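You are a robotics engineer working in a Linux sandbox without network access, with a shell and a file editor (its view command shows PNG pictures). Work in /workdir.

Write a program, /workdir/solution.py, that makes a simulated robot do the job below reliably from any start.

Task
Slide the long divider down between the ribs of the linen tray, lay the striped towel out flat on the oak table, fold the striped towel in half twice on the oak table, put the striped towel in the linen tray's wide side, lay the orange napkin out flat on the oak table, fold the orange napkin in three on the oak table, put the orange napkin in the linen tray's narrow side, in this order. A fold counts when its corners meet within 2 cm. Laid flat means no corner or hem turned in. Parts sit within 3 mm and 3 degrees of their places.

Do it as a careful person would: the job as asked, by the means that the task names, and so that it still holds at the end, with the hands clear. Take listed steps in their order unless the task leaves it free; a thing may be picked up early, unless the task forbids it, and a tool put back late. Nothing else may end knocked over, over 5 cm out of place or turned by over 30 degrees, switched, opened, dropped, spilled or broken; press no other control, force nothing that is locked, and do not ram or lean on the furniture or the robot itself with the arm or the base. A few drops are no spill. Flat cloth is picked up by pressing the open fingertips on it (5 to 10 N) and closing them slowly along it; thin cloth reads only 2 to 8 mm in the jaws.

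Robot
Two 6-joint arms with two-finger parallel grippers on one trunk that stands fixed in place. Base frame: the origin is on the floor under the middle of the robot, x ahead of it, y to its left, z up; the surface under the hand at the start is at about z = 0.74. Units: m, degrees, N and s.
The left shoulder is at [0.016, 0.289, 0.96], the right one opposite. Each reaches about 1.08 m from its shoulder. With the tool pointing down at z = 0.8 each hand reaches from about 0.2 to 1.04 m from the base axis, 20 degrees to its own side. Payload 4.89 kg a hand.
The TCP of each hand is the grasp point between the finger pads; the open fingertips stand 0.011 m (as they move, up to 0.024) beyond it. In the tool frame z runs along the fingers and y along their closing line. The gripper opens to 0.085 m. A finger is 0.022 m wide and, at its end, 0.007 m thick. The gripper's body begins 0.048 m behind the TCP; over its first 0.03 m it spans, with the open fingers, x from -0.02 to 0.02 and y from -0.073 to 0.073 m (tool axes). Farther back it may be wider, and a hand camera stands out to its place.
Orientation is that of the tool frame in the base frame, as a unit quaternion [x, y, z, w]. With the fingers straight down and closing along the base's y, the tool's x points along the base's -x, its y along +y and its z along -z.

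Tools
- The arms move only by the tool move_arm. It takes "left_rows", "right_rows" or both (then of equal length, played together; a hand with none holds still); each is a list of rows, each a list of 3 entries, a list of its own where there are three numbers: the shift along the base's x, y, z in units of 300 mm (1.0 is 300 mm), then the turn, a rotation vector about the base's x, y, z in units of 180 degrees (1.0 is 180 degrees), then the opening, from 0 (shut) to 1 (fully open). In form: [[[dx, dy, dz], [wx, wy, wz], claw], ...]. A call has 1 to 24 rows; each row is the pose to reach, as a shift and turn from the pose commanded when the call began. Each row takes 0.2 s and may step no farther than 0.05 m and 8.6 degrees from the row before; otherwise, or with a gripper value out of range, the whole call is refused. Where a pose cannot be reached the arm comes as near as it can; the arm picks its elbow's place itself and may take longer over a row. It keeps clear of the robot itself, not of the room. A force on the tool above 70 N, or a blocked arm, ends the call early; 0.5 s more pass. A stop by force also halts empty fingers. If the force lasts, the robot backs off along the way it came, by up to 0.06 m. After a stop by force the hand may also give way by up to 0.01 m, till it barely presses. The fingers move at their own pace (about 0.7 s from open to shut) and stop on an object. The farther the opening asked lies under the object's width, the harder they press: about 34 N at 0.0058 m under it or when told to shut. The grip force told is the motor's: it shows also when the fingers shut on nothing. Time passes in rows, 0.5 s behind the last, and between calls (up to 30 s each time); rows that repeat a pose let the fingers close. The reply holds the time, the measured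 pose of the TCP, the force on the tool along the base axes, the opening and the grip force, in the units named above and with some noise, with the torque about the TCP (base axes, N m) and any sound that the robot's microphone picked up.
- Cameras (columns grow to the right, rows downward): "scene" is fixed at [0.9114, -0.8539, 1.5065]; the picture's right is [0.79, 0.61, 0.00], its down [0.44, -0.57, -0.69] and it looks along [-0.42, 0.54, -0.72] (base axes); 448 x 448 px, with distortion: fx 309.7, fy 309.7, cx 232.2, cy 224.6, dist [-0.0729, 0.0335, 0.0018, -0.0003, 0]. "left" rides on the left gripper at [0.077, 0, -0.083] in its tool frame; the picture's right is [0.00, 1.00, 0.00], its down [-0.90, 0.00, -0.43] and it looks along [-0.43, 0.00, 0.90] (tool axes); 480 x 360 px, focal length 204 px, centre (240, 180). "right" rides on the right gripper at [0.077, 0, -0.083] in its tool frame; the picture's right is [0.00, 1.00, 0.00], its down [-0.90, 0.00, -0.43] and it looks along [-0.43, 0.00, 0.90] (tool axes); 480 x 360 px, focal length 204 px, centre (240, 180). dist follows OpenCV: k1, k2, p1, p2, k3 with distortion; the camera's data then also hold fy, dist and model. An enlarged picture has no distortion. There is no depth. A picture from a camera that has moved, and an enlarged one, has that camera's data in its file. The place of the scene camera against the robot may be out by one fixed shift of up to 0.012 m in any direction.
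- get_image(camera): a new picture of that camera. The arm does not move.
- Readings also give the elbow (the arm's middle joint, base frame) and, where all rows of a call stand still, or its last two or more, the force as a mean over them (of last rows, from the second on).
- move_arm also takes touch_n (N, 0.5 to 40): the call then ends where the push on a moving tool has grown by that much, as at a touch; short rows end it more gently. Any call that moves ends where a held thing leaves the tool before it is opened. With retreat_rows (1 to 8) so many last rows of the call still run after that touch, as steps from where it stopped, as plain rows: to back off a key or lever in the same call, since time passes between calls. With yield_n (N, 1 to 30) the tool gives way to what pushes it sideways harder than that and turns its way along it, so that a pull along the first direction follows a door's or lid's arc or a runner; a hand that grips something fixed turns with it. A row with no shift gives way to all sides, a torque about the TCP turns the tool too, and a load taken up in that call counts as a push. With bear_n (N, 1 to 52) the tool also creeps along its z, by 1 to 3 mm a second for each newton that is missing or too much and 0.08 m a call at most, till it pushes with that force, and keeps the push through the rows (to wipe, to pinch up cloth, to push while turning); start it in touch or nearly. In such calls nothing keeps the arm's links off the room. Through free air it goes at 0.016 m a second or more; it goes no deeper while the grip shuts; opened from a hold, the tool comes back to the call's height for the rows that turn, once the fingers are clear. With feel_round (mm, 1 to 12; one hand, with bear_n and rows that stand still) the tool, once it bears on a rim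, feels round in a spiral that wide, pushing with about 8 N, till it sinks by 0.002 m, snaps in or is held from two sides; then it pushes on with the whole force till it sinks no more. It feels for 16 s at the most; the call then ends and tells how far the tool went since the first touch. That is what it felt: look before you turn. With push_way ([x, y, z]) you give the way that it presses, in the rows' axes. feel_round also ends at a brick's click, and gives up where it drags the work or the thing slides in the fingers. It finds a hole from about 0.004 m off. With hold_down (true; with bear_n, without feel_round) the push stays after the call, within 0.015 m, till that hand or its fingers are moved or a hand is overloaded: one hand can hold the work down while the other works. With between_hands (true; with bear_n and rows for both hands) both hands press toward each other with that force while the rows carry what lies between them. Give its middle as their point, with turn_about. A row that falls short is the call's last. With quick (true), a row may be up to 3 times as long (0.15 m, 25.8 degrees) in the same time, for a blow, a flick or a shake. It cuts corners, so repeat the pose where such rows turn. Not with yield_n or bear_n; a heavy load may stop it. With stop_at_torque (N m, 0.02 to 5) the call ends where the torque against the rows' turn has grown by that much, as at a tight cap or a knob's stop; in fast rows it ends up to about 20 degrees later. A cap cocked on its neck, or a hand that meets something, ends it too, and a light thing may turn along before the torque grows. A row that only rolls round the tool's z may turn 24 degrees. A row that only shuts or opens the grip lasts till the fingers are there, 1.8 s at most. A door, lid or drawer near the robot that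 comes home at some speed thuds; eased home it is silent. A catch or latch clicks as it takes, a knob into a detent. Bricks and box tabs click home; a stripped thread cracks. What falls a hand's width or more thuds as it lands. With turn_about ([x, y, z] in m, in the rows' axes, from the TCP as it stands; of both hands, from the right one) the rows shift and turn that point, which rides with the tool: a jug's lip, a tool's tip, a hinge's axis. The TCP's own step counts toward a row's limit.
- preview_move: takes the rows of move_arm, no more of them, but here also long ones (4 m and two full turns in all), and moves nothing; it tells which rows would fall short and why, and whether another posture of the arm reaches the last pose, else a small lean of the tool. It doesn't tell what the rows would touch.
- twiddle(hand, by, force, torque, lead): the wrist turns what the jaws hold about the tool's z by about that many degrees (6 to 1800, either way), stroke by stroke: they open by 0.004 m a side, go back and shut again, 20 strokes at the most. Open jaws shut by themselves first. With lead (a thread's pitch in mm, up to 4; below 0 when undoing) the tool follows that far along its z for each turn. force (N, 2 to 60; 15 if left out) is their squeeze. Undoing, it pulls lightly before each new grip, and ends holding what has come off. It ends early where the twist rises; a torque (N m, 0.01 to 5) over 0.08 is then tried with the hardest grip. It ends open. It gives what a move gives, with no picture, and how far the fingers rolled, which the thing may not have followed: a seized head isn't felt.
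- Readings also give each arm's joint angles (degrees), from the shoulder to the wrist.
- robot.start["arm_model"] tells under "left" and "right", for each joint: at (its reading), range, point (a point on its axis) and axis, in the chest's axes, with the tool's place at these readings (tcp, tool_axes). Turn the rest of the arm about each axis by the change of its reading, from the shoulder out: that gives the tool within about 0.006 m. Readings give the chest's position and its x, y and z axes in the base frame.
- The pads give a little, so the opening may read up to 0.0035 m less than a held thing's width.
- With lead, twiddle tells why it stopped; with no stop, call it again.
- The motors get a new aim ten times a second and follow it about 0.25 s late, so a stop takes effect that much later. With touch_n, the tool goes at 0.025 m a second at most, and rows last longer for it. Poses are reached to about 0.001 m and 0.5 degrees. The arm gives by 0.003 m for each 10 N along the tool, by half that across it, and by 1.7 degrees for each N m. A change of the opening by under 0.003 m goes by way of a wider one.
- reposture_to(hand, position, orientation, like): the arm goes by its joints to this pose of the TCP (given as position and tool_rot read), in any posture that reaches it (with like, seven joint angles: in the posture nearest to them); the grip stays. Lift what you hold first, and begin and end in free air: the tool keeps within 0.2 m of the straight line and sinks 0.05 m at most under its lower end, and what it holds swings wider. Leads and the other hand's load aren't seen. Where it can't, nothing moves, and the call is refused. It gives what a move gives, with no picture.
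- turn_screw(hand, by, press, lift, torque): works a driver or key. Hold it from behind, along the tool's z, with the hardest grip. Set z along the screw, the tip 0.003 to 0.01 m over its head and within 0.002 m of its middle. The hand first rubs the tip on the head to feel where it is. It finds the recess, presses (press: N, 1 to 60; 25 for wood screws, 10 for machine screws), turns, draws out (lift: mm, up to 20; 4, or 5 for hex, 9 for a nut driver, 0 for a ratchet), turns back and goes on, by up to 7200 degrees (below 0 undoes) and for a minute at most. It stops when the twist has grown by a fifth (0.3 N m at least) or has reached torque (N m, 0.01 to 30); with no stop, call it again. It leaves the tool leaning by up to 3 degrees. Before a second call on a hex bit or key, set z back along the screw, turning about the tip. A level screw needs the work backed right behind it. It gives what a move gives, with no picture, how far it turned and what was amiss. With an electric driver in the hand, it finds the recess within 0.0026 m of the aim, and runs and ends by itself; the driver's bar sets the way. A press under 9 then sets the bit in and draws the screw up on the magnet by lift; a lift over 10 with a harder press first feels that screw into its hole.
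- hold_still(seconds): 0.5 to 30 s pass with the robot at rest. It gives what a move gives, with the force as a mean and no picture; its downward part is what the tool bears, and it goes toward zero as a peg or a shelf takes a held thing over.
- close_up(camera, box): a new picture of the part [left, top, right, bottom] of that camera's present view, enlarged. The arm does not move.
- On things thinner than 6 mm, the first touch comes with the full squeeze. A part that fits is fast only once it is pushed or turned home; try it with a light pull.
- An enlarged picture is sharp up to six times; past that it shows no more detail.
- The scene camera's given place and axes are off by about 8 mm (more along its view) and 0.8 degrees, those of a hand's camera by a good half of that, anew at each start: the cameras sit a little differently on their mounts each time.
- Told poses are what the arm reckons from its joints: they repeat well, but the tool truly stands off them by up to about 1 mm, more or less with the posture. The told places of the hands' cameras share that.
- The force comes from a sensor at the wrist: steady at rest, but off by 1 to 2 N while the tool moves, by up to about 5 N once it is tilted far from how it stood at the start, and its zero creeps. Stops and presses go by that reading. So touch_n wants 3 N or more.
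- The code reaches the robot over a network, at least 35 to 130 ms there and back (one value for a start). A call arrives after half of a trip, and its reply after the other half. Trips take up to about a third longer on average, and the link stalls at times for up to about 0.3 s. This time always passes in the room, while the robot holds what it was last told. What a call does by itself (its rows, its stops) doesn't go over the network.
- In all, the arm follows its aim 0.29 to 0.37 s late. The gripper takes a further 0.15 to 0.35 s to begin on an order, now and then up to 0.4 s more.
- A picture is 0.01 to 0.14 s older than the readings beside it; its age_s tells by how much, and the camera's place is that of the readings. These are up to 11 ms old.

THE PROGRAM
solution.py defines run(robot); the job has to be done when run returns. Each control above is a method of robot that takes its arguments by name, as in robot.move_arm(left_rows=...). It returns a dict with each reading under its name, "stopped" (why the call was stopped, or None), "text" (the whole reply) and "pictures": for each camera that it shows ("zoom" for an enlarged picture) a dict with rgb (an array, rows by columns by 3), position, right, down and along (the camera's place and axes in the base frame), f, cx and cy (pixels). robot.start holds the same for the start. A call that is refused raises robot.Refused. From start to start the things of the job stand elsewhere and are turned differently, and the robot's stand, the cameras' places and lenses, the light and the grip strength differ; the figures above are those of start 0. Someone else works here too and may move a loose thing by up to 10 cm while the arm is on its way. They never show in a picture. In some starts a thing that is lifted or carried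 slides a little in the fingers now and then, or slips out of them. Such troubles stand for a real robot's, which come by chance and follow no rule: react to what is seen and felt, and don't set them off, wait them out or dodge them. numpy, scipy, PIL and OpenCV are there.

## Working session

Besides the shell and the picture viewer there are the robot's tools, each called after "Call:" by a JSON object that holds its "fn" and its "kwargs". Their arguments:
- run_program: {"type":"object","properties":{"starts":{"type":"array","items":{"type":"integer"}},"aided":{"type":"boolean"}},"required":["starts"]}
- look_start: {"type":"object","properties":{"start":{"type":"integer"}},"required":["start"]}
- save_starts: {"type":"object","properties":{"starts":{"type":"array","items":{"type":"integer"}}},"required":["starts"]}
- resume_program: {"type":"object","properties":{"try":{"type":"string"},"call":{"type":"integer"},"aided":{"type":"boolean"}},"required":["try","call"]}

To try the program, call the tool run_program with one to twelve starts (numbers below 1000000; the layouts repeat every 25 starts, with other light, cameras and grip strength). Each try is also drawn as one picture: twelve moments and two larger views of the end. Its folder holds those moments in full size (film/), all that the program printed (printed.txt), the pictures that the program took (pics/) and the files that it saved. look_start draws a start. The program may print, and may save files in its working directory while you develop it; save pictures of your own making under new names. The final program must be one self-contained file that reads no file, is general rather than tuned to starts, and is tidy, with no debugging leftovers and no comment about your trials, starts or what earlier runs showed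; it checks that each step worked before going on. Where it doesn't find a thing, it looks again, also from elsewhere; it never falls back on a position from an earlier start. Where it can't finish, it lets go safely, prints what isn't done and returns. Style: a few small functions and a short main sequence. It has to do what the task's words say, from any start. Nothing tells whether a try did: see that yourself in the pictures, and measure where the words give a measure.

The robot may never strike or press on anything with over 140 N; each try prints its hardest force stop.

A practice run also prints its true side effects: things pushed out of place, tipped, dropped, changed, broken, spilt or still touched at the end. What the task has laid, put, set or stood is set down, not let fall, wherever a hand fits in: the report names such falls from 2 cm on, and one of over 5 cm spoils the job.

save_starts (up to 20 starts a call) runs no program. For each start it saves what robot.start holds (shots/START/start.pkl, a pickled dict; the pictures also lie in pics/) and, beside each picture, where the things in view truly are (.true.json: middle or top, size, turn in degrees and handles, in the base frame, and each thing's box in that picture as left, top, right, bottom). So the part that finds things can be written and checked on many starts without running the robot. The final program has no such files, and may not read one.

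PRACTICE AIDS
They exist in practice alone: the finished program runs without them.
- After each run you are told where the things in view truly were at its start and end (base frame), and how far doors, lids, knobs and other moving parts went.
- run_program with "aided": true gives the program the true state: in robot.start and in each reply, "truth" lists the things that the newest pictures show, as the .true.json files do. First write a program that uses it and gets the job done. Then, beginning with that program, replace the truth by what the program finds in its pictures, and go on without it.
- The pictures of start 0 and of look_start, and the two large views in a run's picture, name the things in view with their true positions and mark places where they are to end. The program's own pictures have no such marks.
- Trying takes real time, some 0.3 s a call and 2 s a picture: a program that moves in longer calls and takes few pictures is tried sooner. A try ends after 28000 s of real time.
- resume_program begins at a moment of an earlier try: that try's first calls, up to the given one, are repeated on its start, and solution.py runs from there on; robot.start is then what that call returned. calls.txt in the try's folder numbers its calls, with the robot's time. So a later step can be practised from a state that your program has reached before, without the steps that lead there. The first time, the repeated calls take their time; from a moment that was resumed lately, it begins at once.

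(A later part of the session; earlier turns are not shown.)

```bash
cd /workdir; wc -l dev/p/*.py; cat dev/x.py dev/hook.py dev/b.sh dev/s.sh; cat dev/p/1_base.py
```

```text
  198 dev/p/1_base.py
  143 dev/p/2_see.py
   98 dev/p/3_scene.py
  153 dev/p/4_divider.py
  114 dev/p/5_cloth.py
  132 dev/p/6_hands.py
  216 dev/p/7_steps.py
 1054 total
def own(c): return np.array(KNOWN[c.name]["own_corners"])
def _f(r, b, c, *a):
    if c.name not in KNOWN: return log("see", len(REC) - 1, c.name[0], mm(c.misfit(0, 0)))
    T = np.array(KNOWN[c.name]["corners"]); d = c.corners[:, :2] - T[length(T[None, :, :2] - c.corners[:, None, :2]).argmin(1), :2]; o = own(c)
    log("see", len(REC) - 1, traceback.extract_stack()[-4].name, c.name[0], mm(middle(*c.corners)[:2] - b.place(0)[:2]), "sides", mm(c.misfit(0, 0)), "own", mm(length(o - np.roll(o, 1, 0))), "open", KNOWN[c.name]["lies_open"], "top", mm(KNOWN[c.name]["top_z"] - TABLE), "err", mm(length(d)))
wrap("find", _f)
def score(c, stage, seen=False):
    if c.name not in KNOWN: return ""
    o = own(c); T = np.array(KNOWN[c.name]["corners"])
    if c.name[0] == "o":
        v = level(o[3] - o[2]); u = np.cross(v, UP)
        if np.ptp(o[:, 2]) > 0.06: return "D" + mm([length(o[3] - o[0]), length(o[2] - o[1])])
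        s = "H" + mm([(o[3] - o[0]) @ u, (o[2] - o[1]) @ u]) + "lat" + mm([(o[0] - o[3]) @ v, (o[1] - o[2]) @ v])
        if seen:
            w = c.spots @ v; A, Z = (c.spots[abs(w - e) < 0.012] @ u for e in (w.max() - 0.018, w.min() + 0.018))
            s += "in" + mm([o[0] @ u - A.min(), o[1] @ u - Z.min(), Z.max() - o[2] @ u, A.max() - o[3] @ u])
        return s
    if not seen and stage == "stow": return "D" + mm(length(o - np.median(o, 0)))
    if stage == "fold_lengthwise":
        v = level(o[0] - o[3]); u = np.cross(v, UP); return "E" + mm([[(o[i] - o[j]) @ u, (o[i] - o[j]) @ v] for i, j in ((1, 0), (2, 3))])
    u = level(np.subtract(*c.ends(-Y if stage == "fold_across" else X))); v = np.cross(UP, u)
    return "E" + mm([[(o[i] - o[3]) @ u, (o[i] - o[3]) @ v] for i in range(3)]) + "max" + mm(length(o[:, None, :2] - o[None, :, :2]).max())
def _a(r, b, step, *things):
    n = step.__name__; extra = ""
    if n.startswith("fold") or n == "stow": extra = score(things[0], n, True)
    if n == "stow" and things[0].name in KNOWN:
        T = b.tray.rot.inv().apply(np.array(KNOWN[things[0].name]["corners"]) - b.tray.point(Y * things[1])); extra += " x" + mm([T[:, 0].min(), T[:, 0].max()]) + "y" + mm([T[:, 1].min(), T[:, 1].max()]) + "top" + mm(KNOWN[things[0].name]["top_z"] - TABLE)
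    if n == "flatten" and things[0].name in KNOWN: extra = KNOWN[things[0].name]["lies_open"]
    log("DONE", n, extra)
_sv = survey; survey.__name__ = "survey"
wrap("attempt", _a)
wrap("pinch", lambda r, b, *a: log("pinch", mm([b.arms.width(h) for h in HANDS], 1)))
wrap("take_by_end", lambda r, b, c, *o: log("bite", mm(b.arms.width("left"), 1), "over", mm(c.side(Y)[:2, 1] - b.end), c.name in KNOWN and mm(np.sort(np.array(KNOWN[c.name]["corners"])[:, 1])[2:] - KNOWN["oak table"]["top"][1] - 0.6)))
wrap("corner_near", lambda r, b, cam, c, p: log("hem", mm((r - p)[:2]), c.name in KNOWN and mm((r - own(c)[3 if cam.hand == "left" else 2])[:2])))
_run = run
def print(*a, **k):
    import builtins; builtins.print(*a, **k)
    if not k: log("PRINT", str(a[0])[:130])
run = guarded(lambda robot: _run(Spy(robot)))
_lg = let_go
def peek(tag):
    fr = [f for f in traceback.extract_stack() if f.name.startswith("fold") or f.name == "stow"][-1].name
    B[0].arms.robot.get_image(camera="left"); log("PEEK", tag, fr, len(REC) - 1, score(CUR[0], fr))
def let_go(*a, **k):
    if traceback.extract_stack()[-2].name == "stow": peek("held")
    _lg(*a, **k)
def VAR(): return B[0].end > 0.7
ONLY = lambda: "s" if B[0].near < 0.215 else "o"
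_at = attempt
def attempt(b, step, *things):
    if ONLY and things and (things[0].name[0] if step.__name__ != "push_back" else "s") != ONLY(): return
    return _at(b, step, *things)
CUR = [None]
_fi = find
def find(b, c, *a): CUR[0] = c; return _fi(b, c, *a)
DROP = []
_pu = pick_up_divider
def pick_up_divider(b):
    d = _pu(b)
    if DROP and DROP.pop():
        rng = np.random.default_rng(int(b.tray.centre[0] * 1e5)); t = rng.uniform(0.15, 1); seat = at(b.tray.point(Y * SLOT), 0.085)
        d = carry(b.arms, d, (at(d.centre, 0.09), d.rot))
        carry(b.arms, d, (d.centre + (seat - d.centre) * t, turn(UP, heading(d.rot.apply(X)) * (1 - t)) * turn(X, rng.choice([-12, 12])))); b.arms.shift(["left"], 0, 0.02, hold=3); log("PRINT drop at %.2f" % t); raise Again("test drop")
    return d

# ================= debug hook
import pickle, traceback
np.set_printoptions(precision=1, suppress=True, linewidth=250)
KNOWN, REC, CLOCK = {}, [], [0]
def log(*a):
    with open("log.txt", "a") as f: print("%4.0f" % CLOCK[0], *a, file=f)
def mm(v, d=0): return str(np.round(np.asarray(v, float) * 1000, d).astype(float if d else int).tolist()).replace(" ", "")
class Spy:
    def __init__(s, robot): s.robot, s.start, s.Refused, s.n = robot, robot.start, robot.Refused, 0; s.keep("start", {}, robot.start)
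    def keep(s, name, kw, rep):
        KNOWN.update({x["name"]: x for x in (rep.get("truth") or [])}); CLOCK[0] = rep.get("time", CLOCK[0])
        if name in ("get_image", "close_up"):
            for p in rep["pictures"].values():
                pickle.dump(dict(pic=p, truth=rep.get("truth"), cam=kw["camera"], t=CLOCK[0], call=s.n, who=[f.name for f in traceback.extract_stack()][-9:-2], cal=STATE()), open("p%03d.pkl" % len(REC), "wb")); REC.append(1)
        elif name == "move_arm":
            extra = [l for l in rep["text"].split("\n") if not l.startswith(("left_", "right_", "chest", "time", "left joints", "right joints", "hardest")) and "stops so far" not in l]
            if extra and not ("held thing" in rep["text"] and min(r[-1][2] for k, r in kw.items() if k.endswith("rows")) > 0): log("  !", " | ".join(extra).replace("; the commanded pose is now the measured one", " CP").replace("approached as far as the arm can", "")[:200])
    def __getattr__(s, name):
        def call(**kw): s.n += 1; rep = getattr(s.robot, name)(**kw); s.keep(name, kw, rep); return rep
        return call
B = []
def STATE(): return B and dict(near=B[0].near, end=B[0].end, tray=B[0].tray and (B[0].tray.centre, B[0].tray.rot.as_quat()), left=(B[0].left.mount, B[0].left.oak.copy()), right=(B[0].right.mount, B[0].right.oak.copy()))
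_init = Bench.__init__
def _i(s, r): _init(s, r); B.append(s)
Bench.__init__ = _i
def wrap(name, after):
    f = globals()[name]
    def g(*a, **k):
        try: r = f(*a, **k)
        except (Again, Failed) as e: log("RAISE", name, repr(e)); raise
        try: after(r, *a, **k)
        except Exception as e: log("hookerr", name, repr(e))
        return r
    globals()[name] = g
def rel(box):
    if box.size is TRAY_SIZE or not B[0].tray: return mm(box.centre[:2], 1) + " %.2f" % heading(box.rot.apply(X))
    t = B[0].tray; return mm(t.rot.inv().apply(box.centre - at(t.point(Y * SLOT), 0.03)), 1) + mm((t.rot.inv() * box.rot).as_euler("xyz", degrees=True) / 1000, 2)
wrap("fit", lambda r, box, views, free, spans, cameras=(): log("fit", "T" if box.size is TRAY_SIZE else "D", len(REC), len(views), mm(spans[-1]), rel(r[0]), "%.2f" % r[1], *(mm(c.mount, 1) for c in cameras)))
wrap("carry", lambda r, *a, **k: log("carry", rel(r), mm(B[0].arms.width("left"), 1)))
wrap("survey", lambda r, b: log("table", mm([b.near, b.end], 1), KNOWN.get("oak table", {}).get("top"), KNOWN.get("linen tray", {}).get("centre")))
def guarded(f):
    def g(robot):
        try: f(robot)
        except Exception: log("EXC", traceback.format_exc()[-700:])
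    return g
#!/bin/bash
cd /workdir; cat dev/p/*.py dev/hook.py dev/x.py > solution.py; python3 -c "import solution"
#!/bin/bash
# summary of a run
for d in /workdir/runs/$1_start*; do echo "${d##*_start}:" $(grep -E 'DONE (fold|stow|flatten)|PEEK|PRINT|EXC|Error|hookerr|  !' $d/log.txt | grep -vE 'changed by as much|other arm; short by 0.0[012]' | sed -E 's/^ *([0-9]+) DONE (fold_)?/\1 /; s/PRINT //; s/^ *[0-9]+ PEEK ([a-z]+) [a-z_]+ [0-9]+/\1/; s/hand out of reach.*: the arm//; s/ m and .* degrees.//; s/out\[[^]]*\]//; s/lengthwise/F1/; s/across/F2/; s/in_three/F3/; s/flatten/fl/' | cut -c1-150 | tr '\n' '|'); done
"""Fit the divider into the linen tray, then flatten, fold and stow the towel and the napkin."""
from dataclasses import dataclass, replace
from itertools import product

import cv2
import numpy as np
from scipy.ndimage import gaussian_filter1d
from scipy.spatial.transform import Rotation as Rot

X, Y, UP = np.eye(3)
HANDS = ("left", "right")
SHOULDER = {"left": np.array([0.06, 0.42, 0.96]), "right": np.array([0.06, -0.42, 0.96])}
TABLE = 0.74                            # height of the table top
TIP = 0.024                             # from the TCP to the shut fingertips
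WRIST = 0.266                           # from the wrist to the shut fingertips
CAMERA = np.array([0.077, 0, -0.107])   # from the shut fingertips to the camera, in tool axes
OPEN = 0.085
LEAN = -17                              # keeps the wrist off the robot's body at the table's near edge
PRESS, GIVE = 8.0, 0.0003               # the push on cloth, and how far the arm gives for each newton

TABLE_SIZE, MOULDING = np.array([0.78, 1.2]), 0.01   # the flat top, and the edge round it
TRAY_SIZE = np.array([0.36, 0.35, 0.045])
DIVIDER_SIZE = np.array([0.344, 0.008, 0.05])
SEAT = 0.03                             # height of the seated divider's middle above the table
BEVEL = 0.002                           # radius of the wooden edges
SLOT, WIDE_SIDE, NARROW_SIDE = -0.03, 0.071, -0.101   # across the tray, from its middle

# Weights on the logarithm of red, green and blue. HUE does not change with the light's colour.
HUE, GREY, BRIGHT = np.array([[-1, 1.5, -0.5], [-1, 0, 1], [0.5, 0.5, 0]])
PALE_WOOD = HUE + 0.04 * BRIGHT
DARK_WOOD = -HUE + 0.1 * GREY - 0.15 * BRIGHT
ORANGE = -HUE - 0.2 * GREY + 0.03 * BRIGHT


class Failed(Exception):
    """A step cannot be finished."""


    """A thing was moved, missed or lost: the step has to begin again with a new look."""


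# ---------------------------------------------------------------- geometry

def length(v):
    return np.linalg.norm(v, axis=-1)


def unit(v):
    return v / length(v)[..., None]


def level(v):
    return unit(v * (X + Y))


def best(candidates):
    return max(candidates, key=lambda candidate: candidate[0])


def heading(v):
    return np.degrees(np.arctan2(v[1], v[0]))


def turn(axis, angle):
    return Rot.from_rotvec(axis * np.radians(angle))


def way(angle):
    return turn(UP, angle).apply(X)


def at(p, height=0.0):
    """The point at this height above the table."""
    return np.array([p[0], p[1], TABLE + height])


def middle(*points):
    return at(np.mean(points, 0))


def tool(yaw=0.0, pitch=0.0):
    """Fingers down, closing across the direction yaw; pitch leans the wrist back from it."""
    return turn(UP, yaw) * turn(Y, 180 - pitch)


def twist(rot):
    """The turn away from the wrist's middle position; going along it never winds the wrist up."""
    return (rot * tool().inv()).as_rotvec()


def grid(low, high, step, height=0.0):
    x, y = np.mgrid[low[0]:high[0]:step, low[1]:high[1]:step]
    return np.dstack([x, y, np.full(x.shape, TABLE + height)])


@dataclass
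class Box:
    """A rigid thing; its shade is higher inside its outline than outside."""
    centre: np.ndarray
    rot: Rot
    size: np.ndarray
    shade: np.ndarray

    def point(self, local):
        return self.centre + self.rot.apply(local)

    def moved(self, change):
        return replace(self, centre=self.point(change[:3]), rot=self.rot * Rot.from_rotvec(change[3:]))

    def outline(self, eye):
        """The middle and direction, in the box's axes, of each edge that bounds it as seen from eye."""
        eye, half = self.rot.inv().apply(eye - self.centre), self.size / 2
        for (along, u, v), a, b in product(((X, Y, UP), (Y, UP, X), (UP, X, Y)), (-1, 1), (-1, 1)):
            if (a * eye @ u > half @ u) != (b * eye @ v > half @ v):
                yield (a * u + b * v) * (half - BEVEL), along


# ---------------------------------------------------------------- moving

class Arms:
    """Moves the hands through goals of the form {hand: (fingertip place, orientation, opening)}."""

    def __init__(self, robot):
        self.robot, self.last, self.aim = robot, robot.start, {}
        for hand in HANDS:
            self.aim[hand] = (*self.pose(hand), OPEN)

    def pose(self, hand):
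        rot = Rot.from_quat(self.last[hand + "_tool_rot"])
        return self.last[hand + "_position"] + rot.apply(UP * TIP), rot

    def width(self, hand):
        return self.last[hand + "_gripper_width"]

    def push(self, hand):
        return self.last[hand + "_contact_force"][2]

    def path(self, goals, step, rows):
        """Cut the way into rows; what a goal leaves out stays as it is."""
        now, path = {h: self.aim[h] for h in goals[0]}, []
        for goal in goals:
            goal = {h: [old if new is None else new for new, old in zip((*goal[h], None, None), now[h])]
                    for h in now}
            spin = {h: twist(goal[h][1]) - twist(now[h][1]) for h in now}
            count = max(max(length(goal[h][0] - now[h][0]) / step, length(spin[h]) / 0.14, rows) for h in now)
            for t in np.linspace(0, 1, int(np.ceil(count)) + 1)[1:]:
                path.append({h: (p + t * (goal[h][0] - p), Rot.from_rotvec(twist(rot) + t * spin[h]) * tool(),
                                 gap + t * (goal[h][2] - gap)) for h, (p, rot, gap) in now.items()})
            now = path[-1]
        return path

    def row(self, hand, pose):
        (p0, rot0, _), (p, rot, gap) = self.aim[hand], pose
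        shift = p - p0 - (rot.apply(UP) - rot0.apply(UP)) * TIP
        spin = (rot * rot0.inv()).as_rotvec()
        return [(shift / 0.3).tolist(), (spin / np.pi).tolist(), float(np.clip(gap / OPEN, 0, 1))]

    def go(self, *goals, step=0.045, rows=1, hold=0, **options):
        """Pass through the goals; returns why the move fell short, or None."""
        path = self.path(goals, step, rows)
        path += path[-1:] * hold
        while path:
            part, hands = path[:24], list(path[0])
            self.last = self.robot.move_arm(
                **{h + "_rows": [self.row(h, poses[h]) for poses in part] for h in hands}, **options)
            short = "out of reach" in self.last["text"] and any(
                length(self.pose(h)[0] - part[-1][h][0]) > 0.003 for h in hands)
            stop = self.last["stopped"] or ("out of reach" if short else None)
            if not stop:
                self.aim.update(part[-1])
                path = path[24:]
                continue
            self.aim.update({h: (*self.pose(h), self.aim[h][2]) for h in hands})
            if "left the tool" not in self.last["text"] or any(part[-1][h][2] < 1e-6 for h in hands):
                return stop
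            # Open fingers that come off a cloth are reported as a loss; go on from the row reached.
            off = [sum(length(poses[h][0] - self.aim[h][0]) for h in hands) for poses in part]
            reached = np.argmin(off - 1e-4 * np.arange(len(off)))
            path = self.path(path[min(reached + 1, len(path) - 1):], 0.045, 1)
        return None

    def shift(self, hands, by, gap=None, **options):
        return self.go({h: (self.aim[h][0] + by, None, gap) for h in hands}, **options)


def reach(hand, p, rot, nearest=0.335):
    """The goal for this pose, leaned as little as the arm needs to get there."""
    axis = np.cross(UP, level(p - rot.apply(UP * WRIST) - SHOULDER[hand]))
    for angle in sorted(range(-40, 41, 2), key=abs):
        leaned = turn(axis, angle) * rot
        wrist = p - leaned.apply(UP * WRIST) - SHOULDER[hand]
        radius = length(wrist[:2])
        if radius > nearest and np.hypot(np.sqrt(radius ** 2 - 0.134 ** 2) - 0.1, wrist[2]) < 0.79:
            return {hand: (p, leaned)}
    return {hand: (p, rot)}
```

```bash
cd /workdir; cat dev/p/2_see.py dev/p/3_scene.py
```

```text
# ---------------------------------------------------------------- seeing

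class Camera:
    def __init__(self, arms, hand):
        self.arms, self.hand = arms, hand
        self.mount = np.zeros(6)    # how far it is shifted and turned from its told place
        self.offset = np.zeros(3)   # how far its arm's reckoning is from the left arm's
        self.oak = np.zeros(3)      # the log colour that it gives the table

    def aim(self, target, offset, yaw):
        """The goal that puts the camera at this offset from the target, seen clear of the fingers."""
        rot = tool(yaw, np.degrees(np.arctan2(-way(yaw) @ offset, offset[2])) - 8)
        p, rot = reach(self.hand, target + offset - rot.apply(CAMERA), rot)[self.hand]
        return {self.hand: (p, rot, OPEN)}

    def look(self, target=None, offset=None, yaw=90):
        if target is not None:
            self.arms.go(self.aim(target, offset, yaw), hold=3)
        return View(self, self.arms.robot.get_image(camera=self.hand)["pictures"][self.hand])

    def close_ups(self, view, points):
        """Enlarged pictures round those of the points that the present view shows."""
        half, views = np.array([48, 36]), []
        for pixel in view.pixels(points)[np.isfinite(view.colours(points)[:, 0])]:
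            centre = np.clip(pixel.astype(int), half, view.rgb.shape[1::-1] - half)
            reply = self.arms.robot.close_up(camera=self.hand, box=np.r_[centre - half, centre + half].tolist())
            views.append(View(self, reply["pictures"]["zoom"]))
        return views


class View:
    def __init__(self, camera, picture):
        self.camera, self.rgb = camera, picture["rgb"].astype(np.float32)
        self.place = np.array(picture["position"])
        self.axes = np.array([picture[name] for name in ("right", "down", "along")])
        self.focal, self.centre = picture["f"], np.array([picture["cx"], picture["cy"]]) - 0.5

    def frame(self):
        """The camera's corrected place and axes."""
        mount, place = self.camera.mount, self.place + self.camera.offset
        return place + mount[:3] @ self.axes, Rot.from_rotvec(mount[3:]).as_matrix() @ self.axes

    def pixels(self, points):
        eye, axes = self.frame()
        seen = (points - eye) @ axes.T
        return self.centre + self.focal * seen[..., :2] / np.maximum(seen[..., 2:], 0.01)

    def colours(self, points):
        """Log colour, relative to oak, at each point; NaN outside the picture and behind the fingers."""
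        pixels = self.pixels(points).reshape(len(points), -1, 2).astype(np.float32)
        rgb = cv2.remap(self.rgb, pixels, None, cv2.INTER_LINEAR, borderValue=(np.nan,) * 3)
        u, v = np.moveaxis((pixels - self.centre) / self.focal, -1, 0)
        rgb[v > np.where(abs(u) < 0.25, 0.6, 0.14)] = np.nan
        return np.log(rgb + 8).reshape(points.shape) - self.camera.oak


def average(values, axis=0):
    """The mean of the values that are known."""
    count = np.isfinite(values).sum(axis)
    return np.nansum(values, axis) / np.where(count, count, np.nan)


def mosaic(views, points):
    return average([view.colours(points) for view in views])


def best_rectangle(points, shades, size, yaws):
    """How much a rectangle stands out from its border at best, with its place and yaw there."""
    step = points[1, 0, 0] - points[0, 0, 0]
    cells = np.dstack(np.mgrid[-60:61, -60:61]) * step
    found = []
    for yaw in yaws:
        beyond = (abs(cells @ turn(UP, yaw).as_matrix()[:2, :2]) - np.divide(size, 2)).max(-1)
        inside, border = beyond < 0, abs(beyond - 0.02) < 0.015
        match = cv2.filter2D(np.nan_to_num(shades), -1, inside / inside.sum() - border / border.sum())
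        found.append((match.max(), points.reshape(-1, 3)[match.argmax()], yaw))
    return best(found)


def edge_marks(view, box, span):
    """Steps of shade within span of the box's outline: (spot, edge direction, ray), and the spots tried."""
    (eye, axes), marks, tried = view.frame(), [], 0
    step = length(box.centre - eye) / view.focal / 3
    blur = max(3.5, span / step / 8)
    margin = int(2 * blur)
    across = BEVEL + np.arange(-int(span / step) - margin - 2, int(span / step) + margin + 3) * step
    for centre, along in box.outline(eye):
        half = box.size @ along / 2 - 0.011
        spots = centre + np.outer(np.linspace(-half, half, int(half / 0.007) + 1), along)
        points, edge = box.point(spots), box.rot.apply(along)
        out = unit(np.cross(edge, points[0] - eye))
        out *= np.sign(out @ (points[0] - box.centre))
        patch = across[:, None, None] * out + np.linspace(-0.007, 0.007, 21)[:, None] * edge
        shades = view.colours(points[:, None, None] + patch).mean(2) @ box.shade
        for spot, point, shade in zip(spots, points, shades):
            if np.isfinite(shade).all():
                tried += 1
                fall = -gaussian_filter1d(shade, blur, order=1, mode="nearest")[margin:-margin] * blur * 2.5
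                if fall.max() > 0.05 and 0 < fall.argmax() < len(fall) - 1:
                    marks.append((spot, along, axes @ (point + across[margin + fall.argmax()] * out - eye)))
    return np.reshape(marks, (-1, 3, 3)), tried


def misses(view, box, marks):
    """How far each mark's ray passes outside its edge."""
    (eye, axes), rot = view.frame(), box.rot.as_matrix()
    spots, normals = marks[:, 0] @ rot.T, unit(np.cross(marks[:, 1] @ rot.T, marks[:, 2] @ axes))
    return ((eye - box.centre - spots) * normals).sum(1) * np.sign((spots * normals).sum(1)) - BEVEL


def solve(errors, values, doubt):
    """Least squares that ignores outliers more and more; doubt is how large each value may well be."""
    for scale in np.geomspace(8, 1, 8 if len(values) else 0):
        now = errors(values)
        slopes = np.array([errors(values + nudge) - now for nudge in 1e-6 * np.eye(len(values))]) / 1e-6
        weighted = slopes / (1 + (now / scale) ** 2) ** 2
        values = values - np.linalg.solve(weighted @ slopes.T + np.diag(doubt ** -2),
                                          weighted @ now + values / doubt ** 2)
    return values


def fit(box, views, free, spans, cameras=()):
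    """Fit the free shifts and turns of a box, and the mounts of the cameras given, to its outline.

    Returns the box and the share of the outline that bears it out."""
    free = np.eye(6)[list(free)]
    for span in spans if views else ():
        marks, tried = zip(*(edge_marks(view, box, span) for view in views))
        noise = [span / 12 + 0.4 * length(box.centre - view.place) / view.focal for view in views]

        def errors(values):
            for camera, mount in zip(cameras, values[len(free):].reshape(-1, 6)):
                camera.mount = mount
            moved = box.moved(values[:len(free)] @ free)
            return np.concatenate([misses(v, moved, m) / n for v, m, n in zip(views, marks, noise)])

        start = np.concatenate([np.zeros(len(free)), *(camera.mount for camera in cameras)])
        values = solve(errors, start, np.where(np.arange(len(start)) < len(free), 0.2, 0.01))
        share = np.sum(abs(errors(values)) < 2) / max(sum(tried), 12)
        box = box.moved(values[:len(free)] @ free)
    return box, share if views else 0.0


# ---------------------------------------------------------------- table and tray

ON_TABLE, IN_ITS_PLANE, ANY_WAY = (0, 1, 5), (0, 2, 4), range(6)   # the ways a box may move in a fit
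BESIDE_TRAY = (-0.03, -0.31, 0.33)


class Bench:
    """The robot's arms and cameras, and what they have found of the table and the tray."""

    def __init__(self, robot):
        self.arms = Arms(robot)
        self.left, self.right = (Camera(self.arms, hand) for hand in HANDS)
        self.near = self.end = self.tray = None   # x of the table's near edge, y of its left end

    def table(self, step, height=0.0, margin=0.0):
        """A grid over the table, this far in from its edges."""
        low = np.array([self.near, self.end - TABLE_SIZE[1]])
        return grid(low + margin, low + TABLE_SIZE - margin, step, height)

    def place(self, back, aside=0.0):
        """A point on the free part of the table, right of the tray, this far from the near edge."""
        return at([self.near + back, self.end - 0.815 + aside])

    def park(self, hand):
        """Take a hand out of the other's way."""
        lane = self.place(0)[1]
        y, yaw = (lane + 0.46, -45) if hand == "left" else (min(lane - 0.4, -0.5), 45)
        if length(self.arms.aim[hand][0] - at([0.5, y], 0.23)) > 0.01:
            self.arms.go({hand: (at([0.5, y], 0.23), tool(yaw))})

    def watch(self):
        """Take a view of the whole tray from its side with the right camera."""
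        return self.right.look(self.tray.centre, BESIDE_TRAY, 90)


def find_table(bench, views):
    """Find the near and left edges, where the warm wood gives way to the floor."""
    points = grid([0.1, 0.1], [0.75, 1.0], 0.002)
    rgb = np.exp(mosaic(views, points) + bench.left.oak)
    warmth, edges = cv2.GaussianBlur(np.maximum(rgb[..., 0] - rgb[..., 2], 0), (3, 3), 2), []
    for axis, inward in ((0, 1), (1, -1)):
        inner, outer = (np.roll(warmth, sign * inward * 3, axis) for sign in (-1, 1))
        rise = np.nansum(inner - outer, 1 - axis)
        peak = 10 + np.argmax(np.nansum((inner - outer) / (outer + 15), 1 - axis)[10:-10])
        around = slice(peak - 7, peak + 8)
        weights = np.maximum(rise[around] - rise[peak] / 4, 1e-6)
        edges.append(np.average(points.take(0, 1 - axis)[around, axis], weights=weights))
    bench.near, bench.end = edges[0] + MOULDING, edges[1] - MOULDING


def learn_oak(bench, views):
    colours = mosaic(views, bench.table(0.01)[2:15]).reshape(-1, 3)
    views[0].camera.oak += np.nan_to_num(average(colours))


def spot_tray(bench, views):
    points = bench.table(0.005, TRAY_SIZE[2])
    colours = mosaic(views, points)
    pale = np.clip(colours @ HUE, 0, 0.15) * (colours @ GREY < 0.45)
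    _, centre, yaw = best_rectangle(points, pale, TRAY_SIZE[:2], range(-39, 40, 3))
    tray = Box(at(centre, TRAY_SIZE[2] / 2), turn(UP, yaw), TRAY_SIZE, PALE_WOOD)
    return fit(tray, views, ON_TABLE, (0.025, 0.012))[0]


def rim_views(view, tray):
    corners = np.array(list(product((-0.43, 0.43), (-0.46, 0.46), [0.1]))) * TRAY_SIZE
    return view.camera.close_ups(view, tray.point(corners))


def calibrate(camera, tray, free, poses):
    """Find the error of a camera's mount from the way the tray's rim looks in several poses."""
    whole, close = [], []
    for offset, yaw in poses:
        whole.append(camera.look(tray.centre, offset, yaw))
        close += rim_views(whole[-1], tray)
    tray, _ = fit(tray, whole, free, (0.018, 0.005), [camera])
    tray, share = fit(tray, close, free, (0.003, 0.0012), [camera])
    if share < 0.6:
        camera.mount = np.zeros(6)
        raise Again("the tray is not seen clearly")
    return tray, whole


def survey(bench):
    """Find the table and the tray, and calibrate both cameras."""
    bench.arms.go({"right": (at([0.5, -0.45], 0.35), tool())})
    wide = [bench.left.look(at([0.55, y]), [0, 0, 0.52], -90) for y in (0.15, 0.42, 0.7)]
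    find_table(bench, wide)
    learn_oak(bench, wide)
    poses = ([-0.15, 0.05, 0.46], -90), ([0, 0.05, 0.44], -90), ([-0.07, -0.05, 0.44], 90)
    bench.tray, _ = calibrate(bench.left, spot_tray(bench, wide), ON_TABLE, poses)
    find_table(bench, wide)
    bench.arms.shift(["left"], Y * 0.25)
    seen, views = calibrate(bench.right, bench.tray, ON_TABLE, (([-0.12, -0.1, 0.44], -90), (BESIDE_TRAY, 90)))
    bench.right.offset += bench.tray.centre - seen.centre
    learn_oak(bench, views)
```

```bash
cd /workdir; cat dev/p/4_divider.py dev/p/5_cloth.py
```

```text
def refind_tray(bench):
    """See whether the tray is where it was, and measure it anew if not."""
    tray, share = fit(bench.tray, rim_views(bench.watch(), bench.tray), (), (0.002,))
    for offset in ([-0.1, -0.25, 0.48], [0, -0.3, 0.4], [-0.15, -0.15, 0.45]):
        if share > 0.6:
            bench.tray = tray
            return tray
        view = bench.right.look(bench.tray.centre, offset, 90)
        tray = spot_tray(bench, [view])
        tray, share = fit(tray, rim_views(view, tray), ON_TABLE, (0.008, 0.003, 0.0015))
        bench.watch()
    raise Again("the tray is not seen clearly")


# ---------------------------------------------------------------- divider

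def end_views(view, divider):
    return view.camera.close_ups(view, divider.point(np.outer([-0.12, 0.12], X)))


def sight_divider(bench, target, offset):
    """The darkest bar in a view: how clear it is, its middle, the eye, the rays to its ends, and close-ups."""
    view = bench.left.look(target, offset, -90 * np.sign(offset[1]))
    points, (eye, _) = bench.table(0.005, 0.03, 0.02), view.frame()
    dark = np.clip(view.colours(points) @ DARK_WOOD - 0.05, 0, 0.3)
    score, centre, yaw = best_rectangle(points, dark, (DIVIDER_SIZE[0], 0.03), range(-90, 90, 2))
    bar = Box(centre, turn(UP, yaw), DIVIDER_SIZE, DARK_WOOD)
    return score, centre, eye, unit(bar.point(np.outer([-0.17, 0.17], X)) - eye), end_views(view, bar)


def crossing(eyes, rays):
    """The point nearest to all rays."""
    across = [np.eye(3) - np.outer(ray, ray) for ray in rays]
    return np.linalg.solve(sum(across), sum(a @ eye for a, eye in zip(across, eyes)))


def find_divider(bench):
    """Look at the divider from both sides; it may stand, lean or lie anywhere about the tray."""
    target = at(bench.tray.centre + Y * 0.22)
    for back, aside in ((0.06, 0.24), (0.06, 0.24), (0.14, 0.14), (0, 0.32), (0.14, 0.24)):
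        sights = [sight_divider(bench, target, [-back, y, 0.45]) for y in (-aside, aside)]
        _, _, eyes, rays, close = zip(*sights)
        a, b = (crossing(eyes, pair) for pair in zip(*rays))
        slope = np.degrees(np.arcsin(unit(b - a)[2]))
        guess, fits = Box((a + b) / 2, turn(UP, heading(b - a)) * turn(Y, -slope), DIVIDER_SIZE, DARK_WOOD), []
        for roll in (0, -0.6, 0.6, 1.5):
            divider, share = fit(guess.moved(np.r_[0, 0, 0, roll, 0, 0]), sum(close, []), ANY_WAY,
                                 (0.02, 0.012, 0.008, 0.004))
            lowest = divider.centre[2] - abs(divider.rot.as_matrix()[2]) @ DIVIDER_SIZE / 2
            if share > 0.55 and length(divider.centre - guess.centre) < 0.04 and -0.007 < lowest - TABLE < 0.055:
                fits.append((share + 0.2 * (abs(divider.rot.apply(Y)[2]) < 0.05), divider))
        if fits:
            _, divider = best(fits)
            return divider.moved(np.r_[0, 0, 0, np.pi * (divider.rot.apply(UP) @ (Y + UP) < 0), 0, 0])
        target = at(best(sights)[1])
    raise Again("the divider is not found")


def in_hand(arms, spot, hold):
    """Where the divider is when the fingertips are at spot and the tool is turned as hold, in its axes."""
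    p, rot = arms.pose("left")
    return Box(p - (rot * hold.inv()).apply(spot), rot * hold.inv(), DIVIDER_SIZE, DARK_WOOD)


def take(arms, divider, spot, hold, width):
    """Grip the divider at spot, or up to 11 mm short of it if the fingertips meet something."""
    p, rot = divider.point(spot), divider.rot * hold
    back = rot.apply(-UP)
    arms.go({"left": (p + back * 0.07 + UP * 0.08, rot, width + 0.022)}, {"left": (p + back * 0.055,)})
    if arms.go({"left": (p,)}, touch_n=5):
        arms.shift(["left"], back * 0.0005)
    short = length(arms.pose("left")[0] - p)
    if short < 0.011:
        arms.shift(["left"], 0, 0.0, rows=3, hold=3)
    if abs(arms.width("left") - width) > 0.005:
        arms.shift(["left"], 0, width + 0.022, hold=2)
        arms.shift(["left"], back * 0.08)
        raise Again("the divider is not gripped")
    return in_hand(arms, spot - hold.apply(UP * short), hold)


def carry(arms, divider, *places, **options):
    """Bring the held divider through these places (centre, orientation); returns where it then is."""
    p, rot = arms.pose("left")
    spot, hold = divider.rot.inv().apply(p - divider.centre), divider.rot.inv() * rot
    arms.go(*({"left": (centre + turned.apply(spot), turned * hold)} for centre, turned in places),
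            step=0.025, **options)
    if arms.width("left") < 0.003:
        raise Again("the divider slipped out of the fingers")
    return in_hand(arms, spot, hold)


def lay_on_edge(bench, divider):
    """Put a divider that lies flat over the table's left edge, so that a finger gets under it."""
    arms, ledge = bench.arms, [bench.near + 0.29, bench.end - 0.016]
    lying = turn(UP, -15) * turn(X, -90)
    divider = take(arms, divider, Y * 0.012, turn(X, 90) * tool(), DIVIDER_SIZE[2])
    divider = carry(arms, divider, (at(divider.centre, 0.075), divider.rot),
                    (at(ledge - Y[:2] * 0.02, 0.065), lying), (at(ledge, 0.025), lying))
    divider = carry(arms, divider, (at(ledge, 0.003), lying), touch_n=4)
    arms.shift(["left"], 0, 0.07, rows=3, hold=2)
    arms.shift(["left"], UP * 0.12)
    return replace(divider, centre=at(divider.centre, DIVIDER_SIZE[1] / 2))


def pick_up_divider(bench):
    divider, spot = find_divider(bench), -UP * 0.009
    if divider.rot.apply(UP)[2] < 0.7:
        spot = np.array([-0.06, 0, 0.004])
        if divider.point(spot)[1] < bench.end:
            divider = lay_on_edge(bench, divider)
    return take(bench.arms, divider, spot, tool(), DIVIDER_SIZE[1])


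def measure_divider(bench, divider):
    """Where the divider truly is in the plane of the slot; it can shift and tilt in the fingers."""
    view = bench.right.look()
    divider, _ = fit(divider, [view], IN_ITS_PLANE, (0.025, 0.015, 0.008))
    return fit(divider, end_views(view, divider), IN_ITS_PLANE, (0.008, 0.004))


def raised(divider):
    """How far the higher end of the upright divider is above its seat."""
    return divider.point(np.outer([-0.5, 0.5], X) * DIVIDER_SIZE)[:, 2].max() - TABLE - SEAT


def insert_divider(bench):
    """Lower the divider in small circles, so that each end finds its way between the ribs."""
    arms, divider = bench.arms, pick_up_divider(bench)
    for radius in (0.0025, 0.003, 0.0035, 0.004, 0.005):
        divider = carry(arms, divider, (at(divider.centre, 0.09), divider.rot),
                        (at(divider.centre, 0.09), turn(UP, heading(divider.rot.apply(X)))),
                        (at(bench.tray.point(Y * 0.26), 0.09), bench.tray.rot))
        tray = refind_tray(bench)
        seat, (divider, _) = at(tray.point(Y * SLOT), SEAT), measure_divider(bench, divider)
        divider = carry(arms, divider, (at(divider.centre, 0.09), tray.rot), (seat + UP * 0.055, tray.rot), hold=2)
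        divider, _ = measure_divider(bench, divider)
        helix = [seat + way(45 * k) * radius + UP * (0.043 - k * 0.0004) for k in range(33)] + [seat + UP * 0.026]
        divider, _ = measure_divider(bench, carry(arms, divider, *((p, tray.rot) for p in helix)))
        if raised(divider) < 0.031:
            divider = carry(arms, divider, (at(divider.centre, SEAT - 0.003), divider.rot), touch_n=12)
            divider, _ = measure_divider(bench, divider)
            if raised(divider) < 0.008:
                break
    else:
        raise Failed("the divider does not go between the ribs")
    arms.shift(["left"], 0, 0.03, rows=3, hold=2)
    arms.shift(["left"], UP * 0.15)
    divider, share = measure_divider(bench, replace(divider, centre=seat, rot=tray.rot))
    if share < 0.4 or abs(raised(divider)) > 0.006:
        raise Again("the divider is not seated")


# ---------------------------------------------------------------- finding cloth

def disc(radius):
    return cv2.getStructuringElement(cv2.MORPH_ELLIPSE, (2 * radius + 1,) * 2)


def striped(colours, _):
    """Green, and the white beside it."""
    green = cv2.morphologyEx(np.uint8(colours @ HUE > 0.33), cv2.MORPH_OPEN, disc(1))
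    return (colours @ ORANGE < -0.2) & (cv2.dilate(green, disc(5)) > 0)


def orange(colours, off_table):
    """What is nearer in colour to the orange beside it than to the wood round it."""
    floor = off_table & (colours @ (GREY - BRIGHT / 2) > 0.1)
    shade = cv2.GaussianBlur(colours @ ORANGE * ~floor, (3, 3), 1)
    patch = largest_patch(shade > max(0.6 * cv2.blur(np.nan_to_num(shade), (21, 21)).max(), 0.11))
    for _ in range(4):
        ring = (cv2.dilate(np.uint8(patch), disc(12)) > patch) & np.isfinite(shade)
        if ring.any():
            total, count = (cv2.blur(np.where(patch, values, 0), (41, 41)) for values in (np.nan_to_num(shade), 1.0))
            inside = (total + 0.002 * np.nanmedian(shade[patch])) / (count + 0.002)
            patch = largest_patch(shade > (np.fmax(inside, 0.11) + np.clip(np.median(shade[ring]), -0.04, 0.05)) / 2)
    return patch


@dataclass
class Cloth:
    name: str
    pattern: callable
    long: float
    wide: float
    spots: np.ndarray = None     # what it covered when last seen
    corners: np.ndarray = None

    def side(self, direction):
        """The left and right end of the side that faces this way, then those of the opposite side."""
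        turns = [np.roll(self.corners, k, 0)[[1, 0, 2, 3]] for k in range(4)]
        return max(turns, key=lambda c: level(c[0] + c[1] - c[2] - c[3]) @ direction)

    def ends(self, direction):
        """The middle of the side that faces this way, and that of the opposite side."""
        return self.side(direction).reshape(2, 2, 3).mean(1)

    def extent(self, direction):
        return length(np.subtract(*self.ends(direction)))

    def border(self, direction):
        """Where both open fingertips just reach the side that faces this way, and the way it faces."""
        a, b, _, _ = self.side(direction)
        out = np.cross(level(a - b), UP)
        ahead, aside = np.array([out, level(a - b)]) @ (self.spots - middle(a, b)).T
        depth = min(ahead[abs(aside - finger) < 0.005].max(initial=-0.05) for finger in (-0.043, 0.043))
        return middle(a, b) + out * (depth + 0.001), out

    def misfit(self, long, wide):
        """How much longer each side is than that of a rectangle of this size."""
        sides = length(self.corners - np.roll(self.corners, 1, 0))
        return np.roll(sides, int(sides @ [1, -1, 1, -1] < 0)) - [long, wide, long, wide]


def largest_patch(mask):
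    mask = cv2.morphologyEx(cv2.morphologyEx(np.uint8(mask), cv2.MORPH_OPEN, disc(1)), cv2.MORPH_CLOSE, disc(3))
    contours, _ = cv2.findContours(mask, cv2.RETR_EXTERNAL, cv2.CHAIN_APPROX_NONE)
    return cv2.drawContours(mask * 0, sorted(contours, key=cv2.contourArea)[-1:], -1, 1, cv2.FILLED) > 0


def outline(bench, view, cloth):
    """The spots that the cloth covers, their corners (anticlockwise), and whether all of it is in view."""
    points = bench.table(0.002, 0, -0.06)[:-22, 30:]
    colours = view.colours(points + UP * 0.003)
    red, green, blue = np.moveaxis(colours, -1, 0)
    overexposed = red + view.camera.oak[0] > np.log(248)
    red[overexposed] = np.maximum(red, 2 * green - blue)[overexposed]
    patch = largest_patch(cloth.pattern(colours, (points[..., 0] < bench.near) | (points[..., 1] > bench.end)))
    if cv2.erode(np.uint8(patch), disc(8)).sum() < 300:
        return None, None, False
    spots = points[patch]
    angle = cv2.minAreaRect(np.float32(spots[:, :2]))[2]
    diagonals = np.array([way(angle + 45 + 90 * k) for k in range(4)])
    corners = spots[np.argmax(spots @ diagonals.T, 0)] + diagonals * 0.004
    return spots, corners, np.isfinite(colours[cv2.dilate(np.uint8(patch), disc(3)) > 0]).all()


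def find(bench, cloth, place, yaw=90):
    """Look down on the cloth; where it is not wholly in view, look again from elsewhere."""
    elsewhere = [bench.place(*spot) for spot in ((0.4, 0), (0.4, -0.24), (0.15, 0.5), (0.48, 0.5), (0.4, 0.15))]
    for attempt in range(8):
        left = place[1] > bench.place(0, 0.22)[1]
        camera, other = (bench.left, "right") if left else (bench.right, "left")
        offset = [np.clip(place[0], 0.3 if left else 0.42, 0.72) - place[0], 0, min(0.44 + 0.03 * attempt, 0.56)]
        bench.park(other)
        view = camera.look(at(place), offset, 0 if left else yaw)
        cloth.spots, cloth.corners, whole = outline(bench, view, cloth)
        if whole:
            return cloth
        place = elsewhere[attempt % 5] if cloth.corners is None else middle(*cloth.corners)
    raise Failed(f"the {cloth.name} is not found")


def corner_near(bench, camera, cloth, expected):
    """The corner of the cloth that the camera sees near where one is expected."""
    _, corners, _ = outline(bench, camera.look(), cloth)
    near = [] if corners is None else [p for p in corners if length(p - expected) < 0.035]
    return min(near, key=lambda p: length(p - expected), default=expected)


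def still_there(bench, cloth):
    """Make sure, with the hands just above it, that the cloth has not been moved."""
    known = np.float32(cloth.corners[:, :2])
    for camera in (bench.left, bench.right):
        _, corners, _ = outline(bench, camera.look(), cloth)
        if corners is None or min(cv2.pointPolygonTest(known, tuple(p[:2]), True) for p in corners) < -0.018:
            raise Again(f"the {cloth.name} has been moved")
```

```bash
cd /workdir; cat dev/p/6_hands.py
```

```text
# ---------------------------------------------------------------- handling cloth

def over(grips, height, gap):
    """The goals that hold the lowest corner of the open fingers this high above each grip's point."""
    goals = {}
    for hand, (p, rot) in grips.items():
        corner = [0.011, gap / 2 + 0.007, -drawn_back(gap)]
        goals[hand] = (p + UP * (height + abs(rot.as_matrix()[2]) @ corner), rot, gap)
    return goals


def drawn_back(gap):
    """How much shorter the fingers are when open."""
    return 0.0125 * (gap / OPEN) ** 3.5


def press(arms, grips, gap):
    arms.go(over(grips, 0.07, gap), over(grips, 0.025, gap))
    free = {h: arms.push(h) for h in grips}
    arms.go(*(over(grips, height, gap) for height in (0.007, 0.004, 0.002, 0.001, 0, -0.001)))
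    for _ in range(5):
        lack = {h: PRESS - arms.push(h) + free[h] for h in grips}
        if max(map(abs, lack.values())) < 0.2 * PRESS:
            break
        arms.go({h: (arms.aim[h][0] - UP * GIVE * lack[h],) for h in grips}, step=0.001)


def drag(bench, grips, *goals, gap=0.08):
    """Slide the cloth over the table under the open fingertips."""
    arms = bench.arms
    for hand in set(HANDS) - set(grips):
        bench.park(hand)
    press(arms, grips, gap)
    sunk = {h: arms.aim[h][0] - p for h, (p, _, _) in over(grips, 0, gap).items()}
    arms.go(*({h: (p + sunk[h], rot) for h, (p, rot, _) in over(goal, 0, gap).items()} for goal in goals),
            step=0.035)
    arms.shift(grips, UP * 0.09)


def pinch(bench, cloth, left, right, gap):
    """Pinch up a ridge from left to right. Returns a function that gives goals for carrying the ridge."""
    arms, centre, line = bench.arms, middle(left, right), heading(left - right)
    grips = {**reach("left", left, tool(line - 180, 4)), **reach("right", right, tool(line, 4))}
    arms.go(over(grips, 0.07, gap), hold=2)
    still_there(bench, cloth)
    press(arms, grips, gap)
    arms.shift(HANDS, 0, 0.0, rows=int(gap / 0.006), bear_n=PRESS)
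    arms.aim.update({h: (*arms.pose(h), 0.0) for h in HANDS})
    arms.shift(HANDS, UP * 0.005, hold=1)
    if min(map(arms.width, HANDS)) < 0.0008:
        arms.shift(HANDS, 0, gap, rows=3)
        arms.shift(HANDS, UP * 0.09)
        raise Again(f"the {cloth.name} is not pinched")

    def carried(to, height, new_line=line, roll=0):
        spin, goals = turn(UP, new_line - line), {}
        for hand, (p, rot) in grips.items():
            goals.update(reach(hand, at(to + spin.apply(p - centre), height), turn(way(new_line), roll) * spin * rot))
        return goals
    return carried


def let_go(arms, hands, away):
    """Raise the upper finger off the cloth and draw the lower one out from under it."""
    across = arms.aim[hands[0]][1].apply(Y)
    arms.shift(hands, across * np.sign(across[2]) * 0.012, 0.028, rows=3, hold=2)
    arms.shift(hands, away + UP * 0.008, step=0.013)
    righted = turn(np.cross(UP, level(away)), -15)
    arms.go({h: (arms.aim[h][0] + level(away) * 0.02 + UP * 0.09, righted * arms.aim[h][1]) for h in hands})


def rolled(direction, roll):
    """Fingers closing in the upright plane of this direction, and pointing toward it by roll."""
    return turn(np.cross(direction, UP), roll) * tool(heading(direction) + 90)


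def sweep(arms, origin, direction, *stations, **options):
    """Take the left hand through stations (distance along the direction, height, roll)."""
    arms.go(*(reach("left", at(origin + direction * along, height), rolled(direction, roll), 0.3)
              for along, height, roll in stations), **options)


def tow(bench, p, direction, stops):
    """Drag a strip by its front, the hand turning as the strip trails behind it."""
    goals, tail = [{"left": (p, tool(heading(direction) % 180 - 90, LEAN))}], p - direction * 0.2
    for stop in stops:
        for p in np.linspace(p, stop, int(length(stop - p) / 0.033) + 2)[1:]:
            tail = p - level(p - tail) * 0.2
            goals.append({"left": (p, tool(heading(p - tail) % 180 - 90, LEAN))})
    drag(bench, *goals, gap=0.07)


def bring_over_edge(bench, cloth, overhang):
    """Slide a folded cloth along the front of the tray until its end sticks out over the table's left edge."""
    lane, beside = bench.near + 0.1, bench.tray.centre[1]
    route = [at(p) for p in ((lane + 0.07, beside - 0.32), (max(lane - 0.01, 0.305), beside - 0.2),
                             (lane - 0.01, beside - 0.06), (lane, bench.end - 0.1))]
    for _ in range(8):
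        front, back = cloth.ends(Y)
        direction = level(front - back)
        if abs(front[1] - bench.end - overhang) < 0.005 and direction[1] > 0.98:
            return
        if front[1] < bench.end - 0.06:
            start = front - direction * 0.075
            tow(bench, start, direction, [p for p in route if p[1] > start[1] - 0.05 * (p[0] < start[0])])
        else:
            drag(bench, {"left": (front - direction * 0.08, tool(heading(direction) - 90, LEAN))},
                 {"left": (at([lane, bench.end + overhang - 0.08]), tool(0, LEAN))}, gap=0.07)
        find(bench, cloth, at([lane, bench.end - length(front - back) / 2]))
    raise Failed(f"the {cloth.name} does not come to the table's edge")


def take_by_end(bench, cloth, overhang, aside=0.0):
    """Grip all layers of a folded cloth, one finger under its overhanging end; returns where."""
    bring_over_edge(bench, cloth, overhang)
    arms, edge = bench.arms, at([cloth.ends(Y)[0][0] + aside, bench.end])
    rot = rolled(-Y, 52)

    def lower_finger(inward, height, gap=0.07):
        return {"left": (at(edge - Y * inward, height) + rot.apply([0, -gap / 2, drawn_back(gap)]), rot, gap)}

    arms.go(lower_finger(-0.06, 0.08), lower_finger(-0.05, -0.028))
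    arms.go(lower_finger(-0.005, -0.028), step=0.015)
    arms.go(lower_finger(-0.004, -0.003), lower_finger(-0.001, 0.005), step=0.008)
    arms.go(lower_finger(0.003, 0.022, 0.0), rows=9, hold=5)
    if arms.width("left") < 0.0008:
        arms.go(lower_finger(-0.05, 0.04, 0.03), lower_finger(-0.05, 0.12))
        find(bench, cloth, middle(*cloth.corners))
        raise Again(f"the end of the {cloth.name} is not gripped")
    return edge
```

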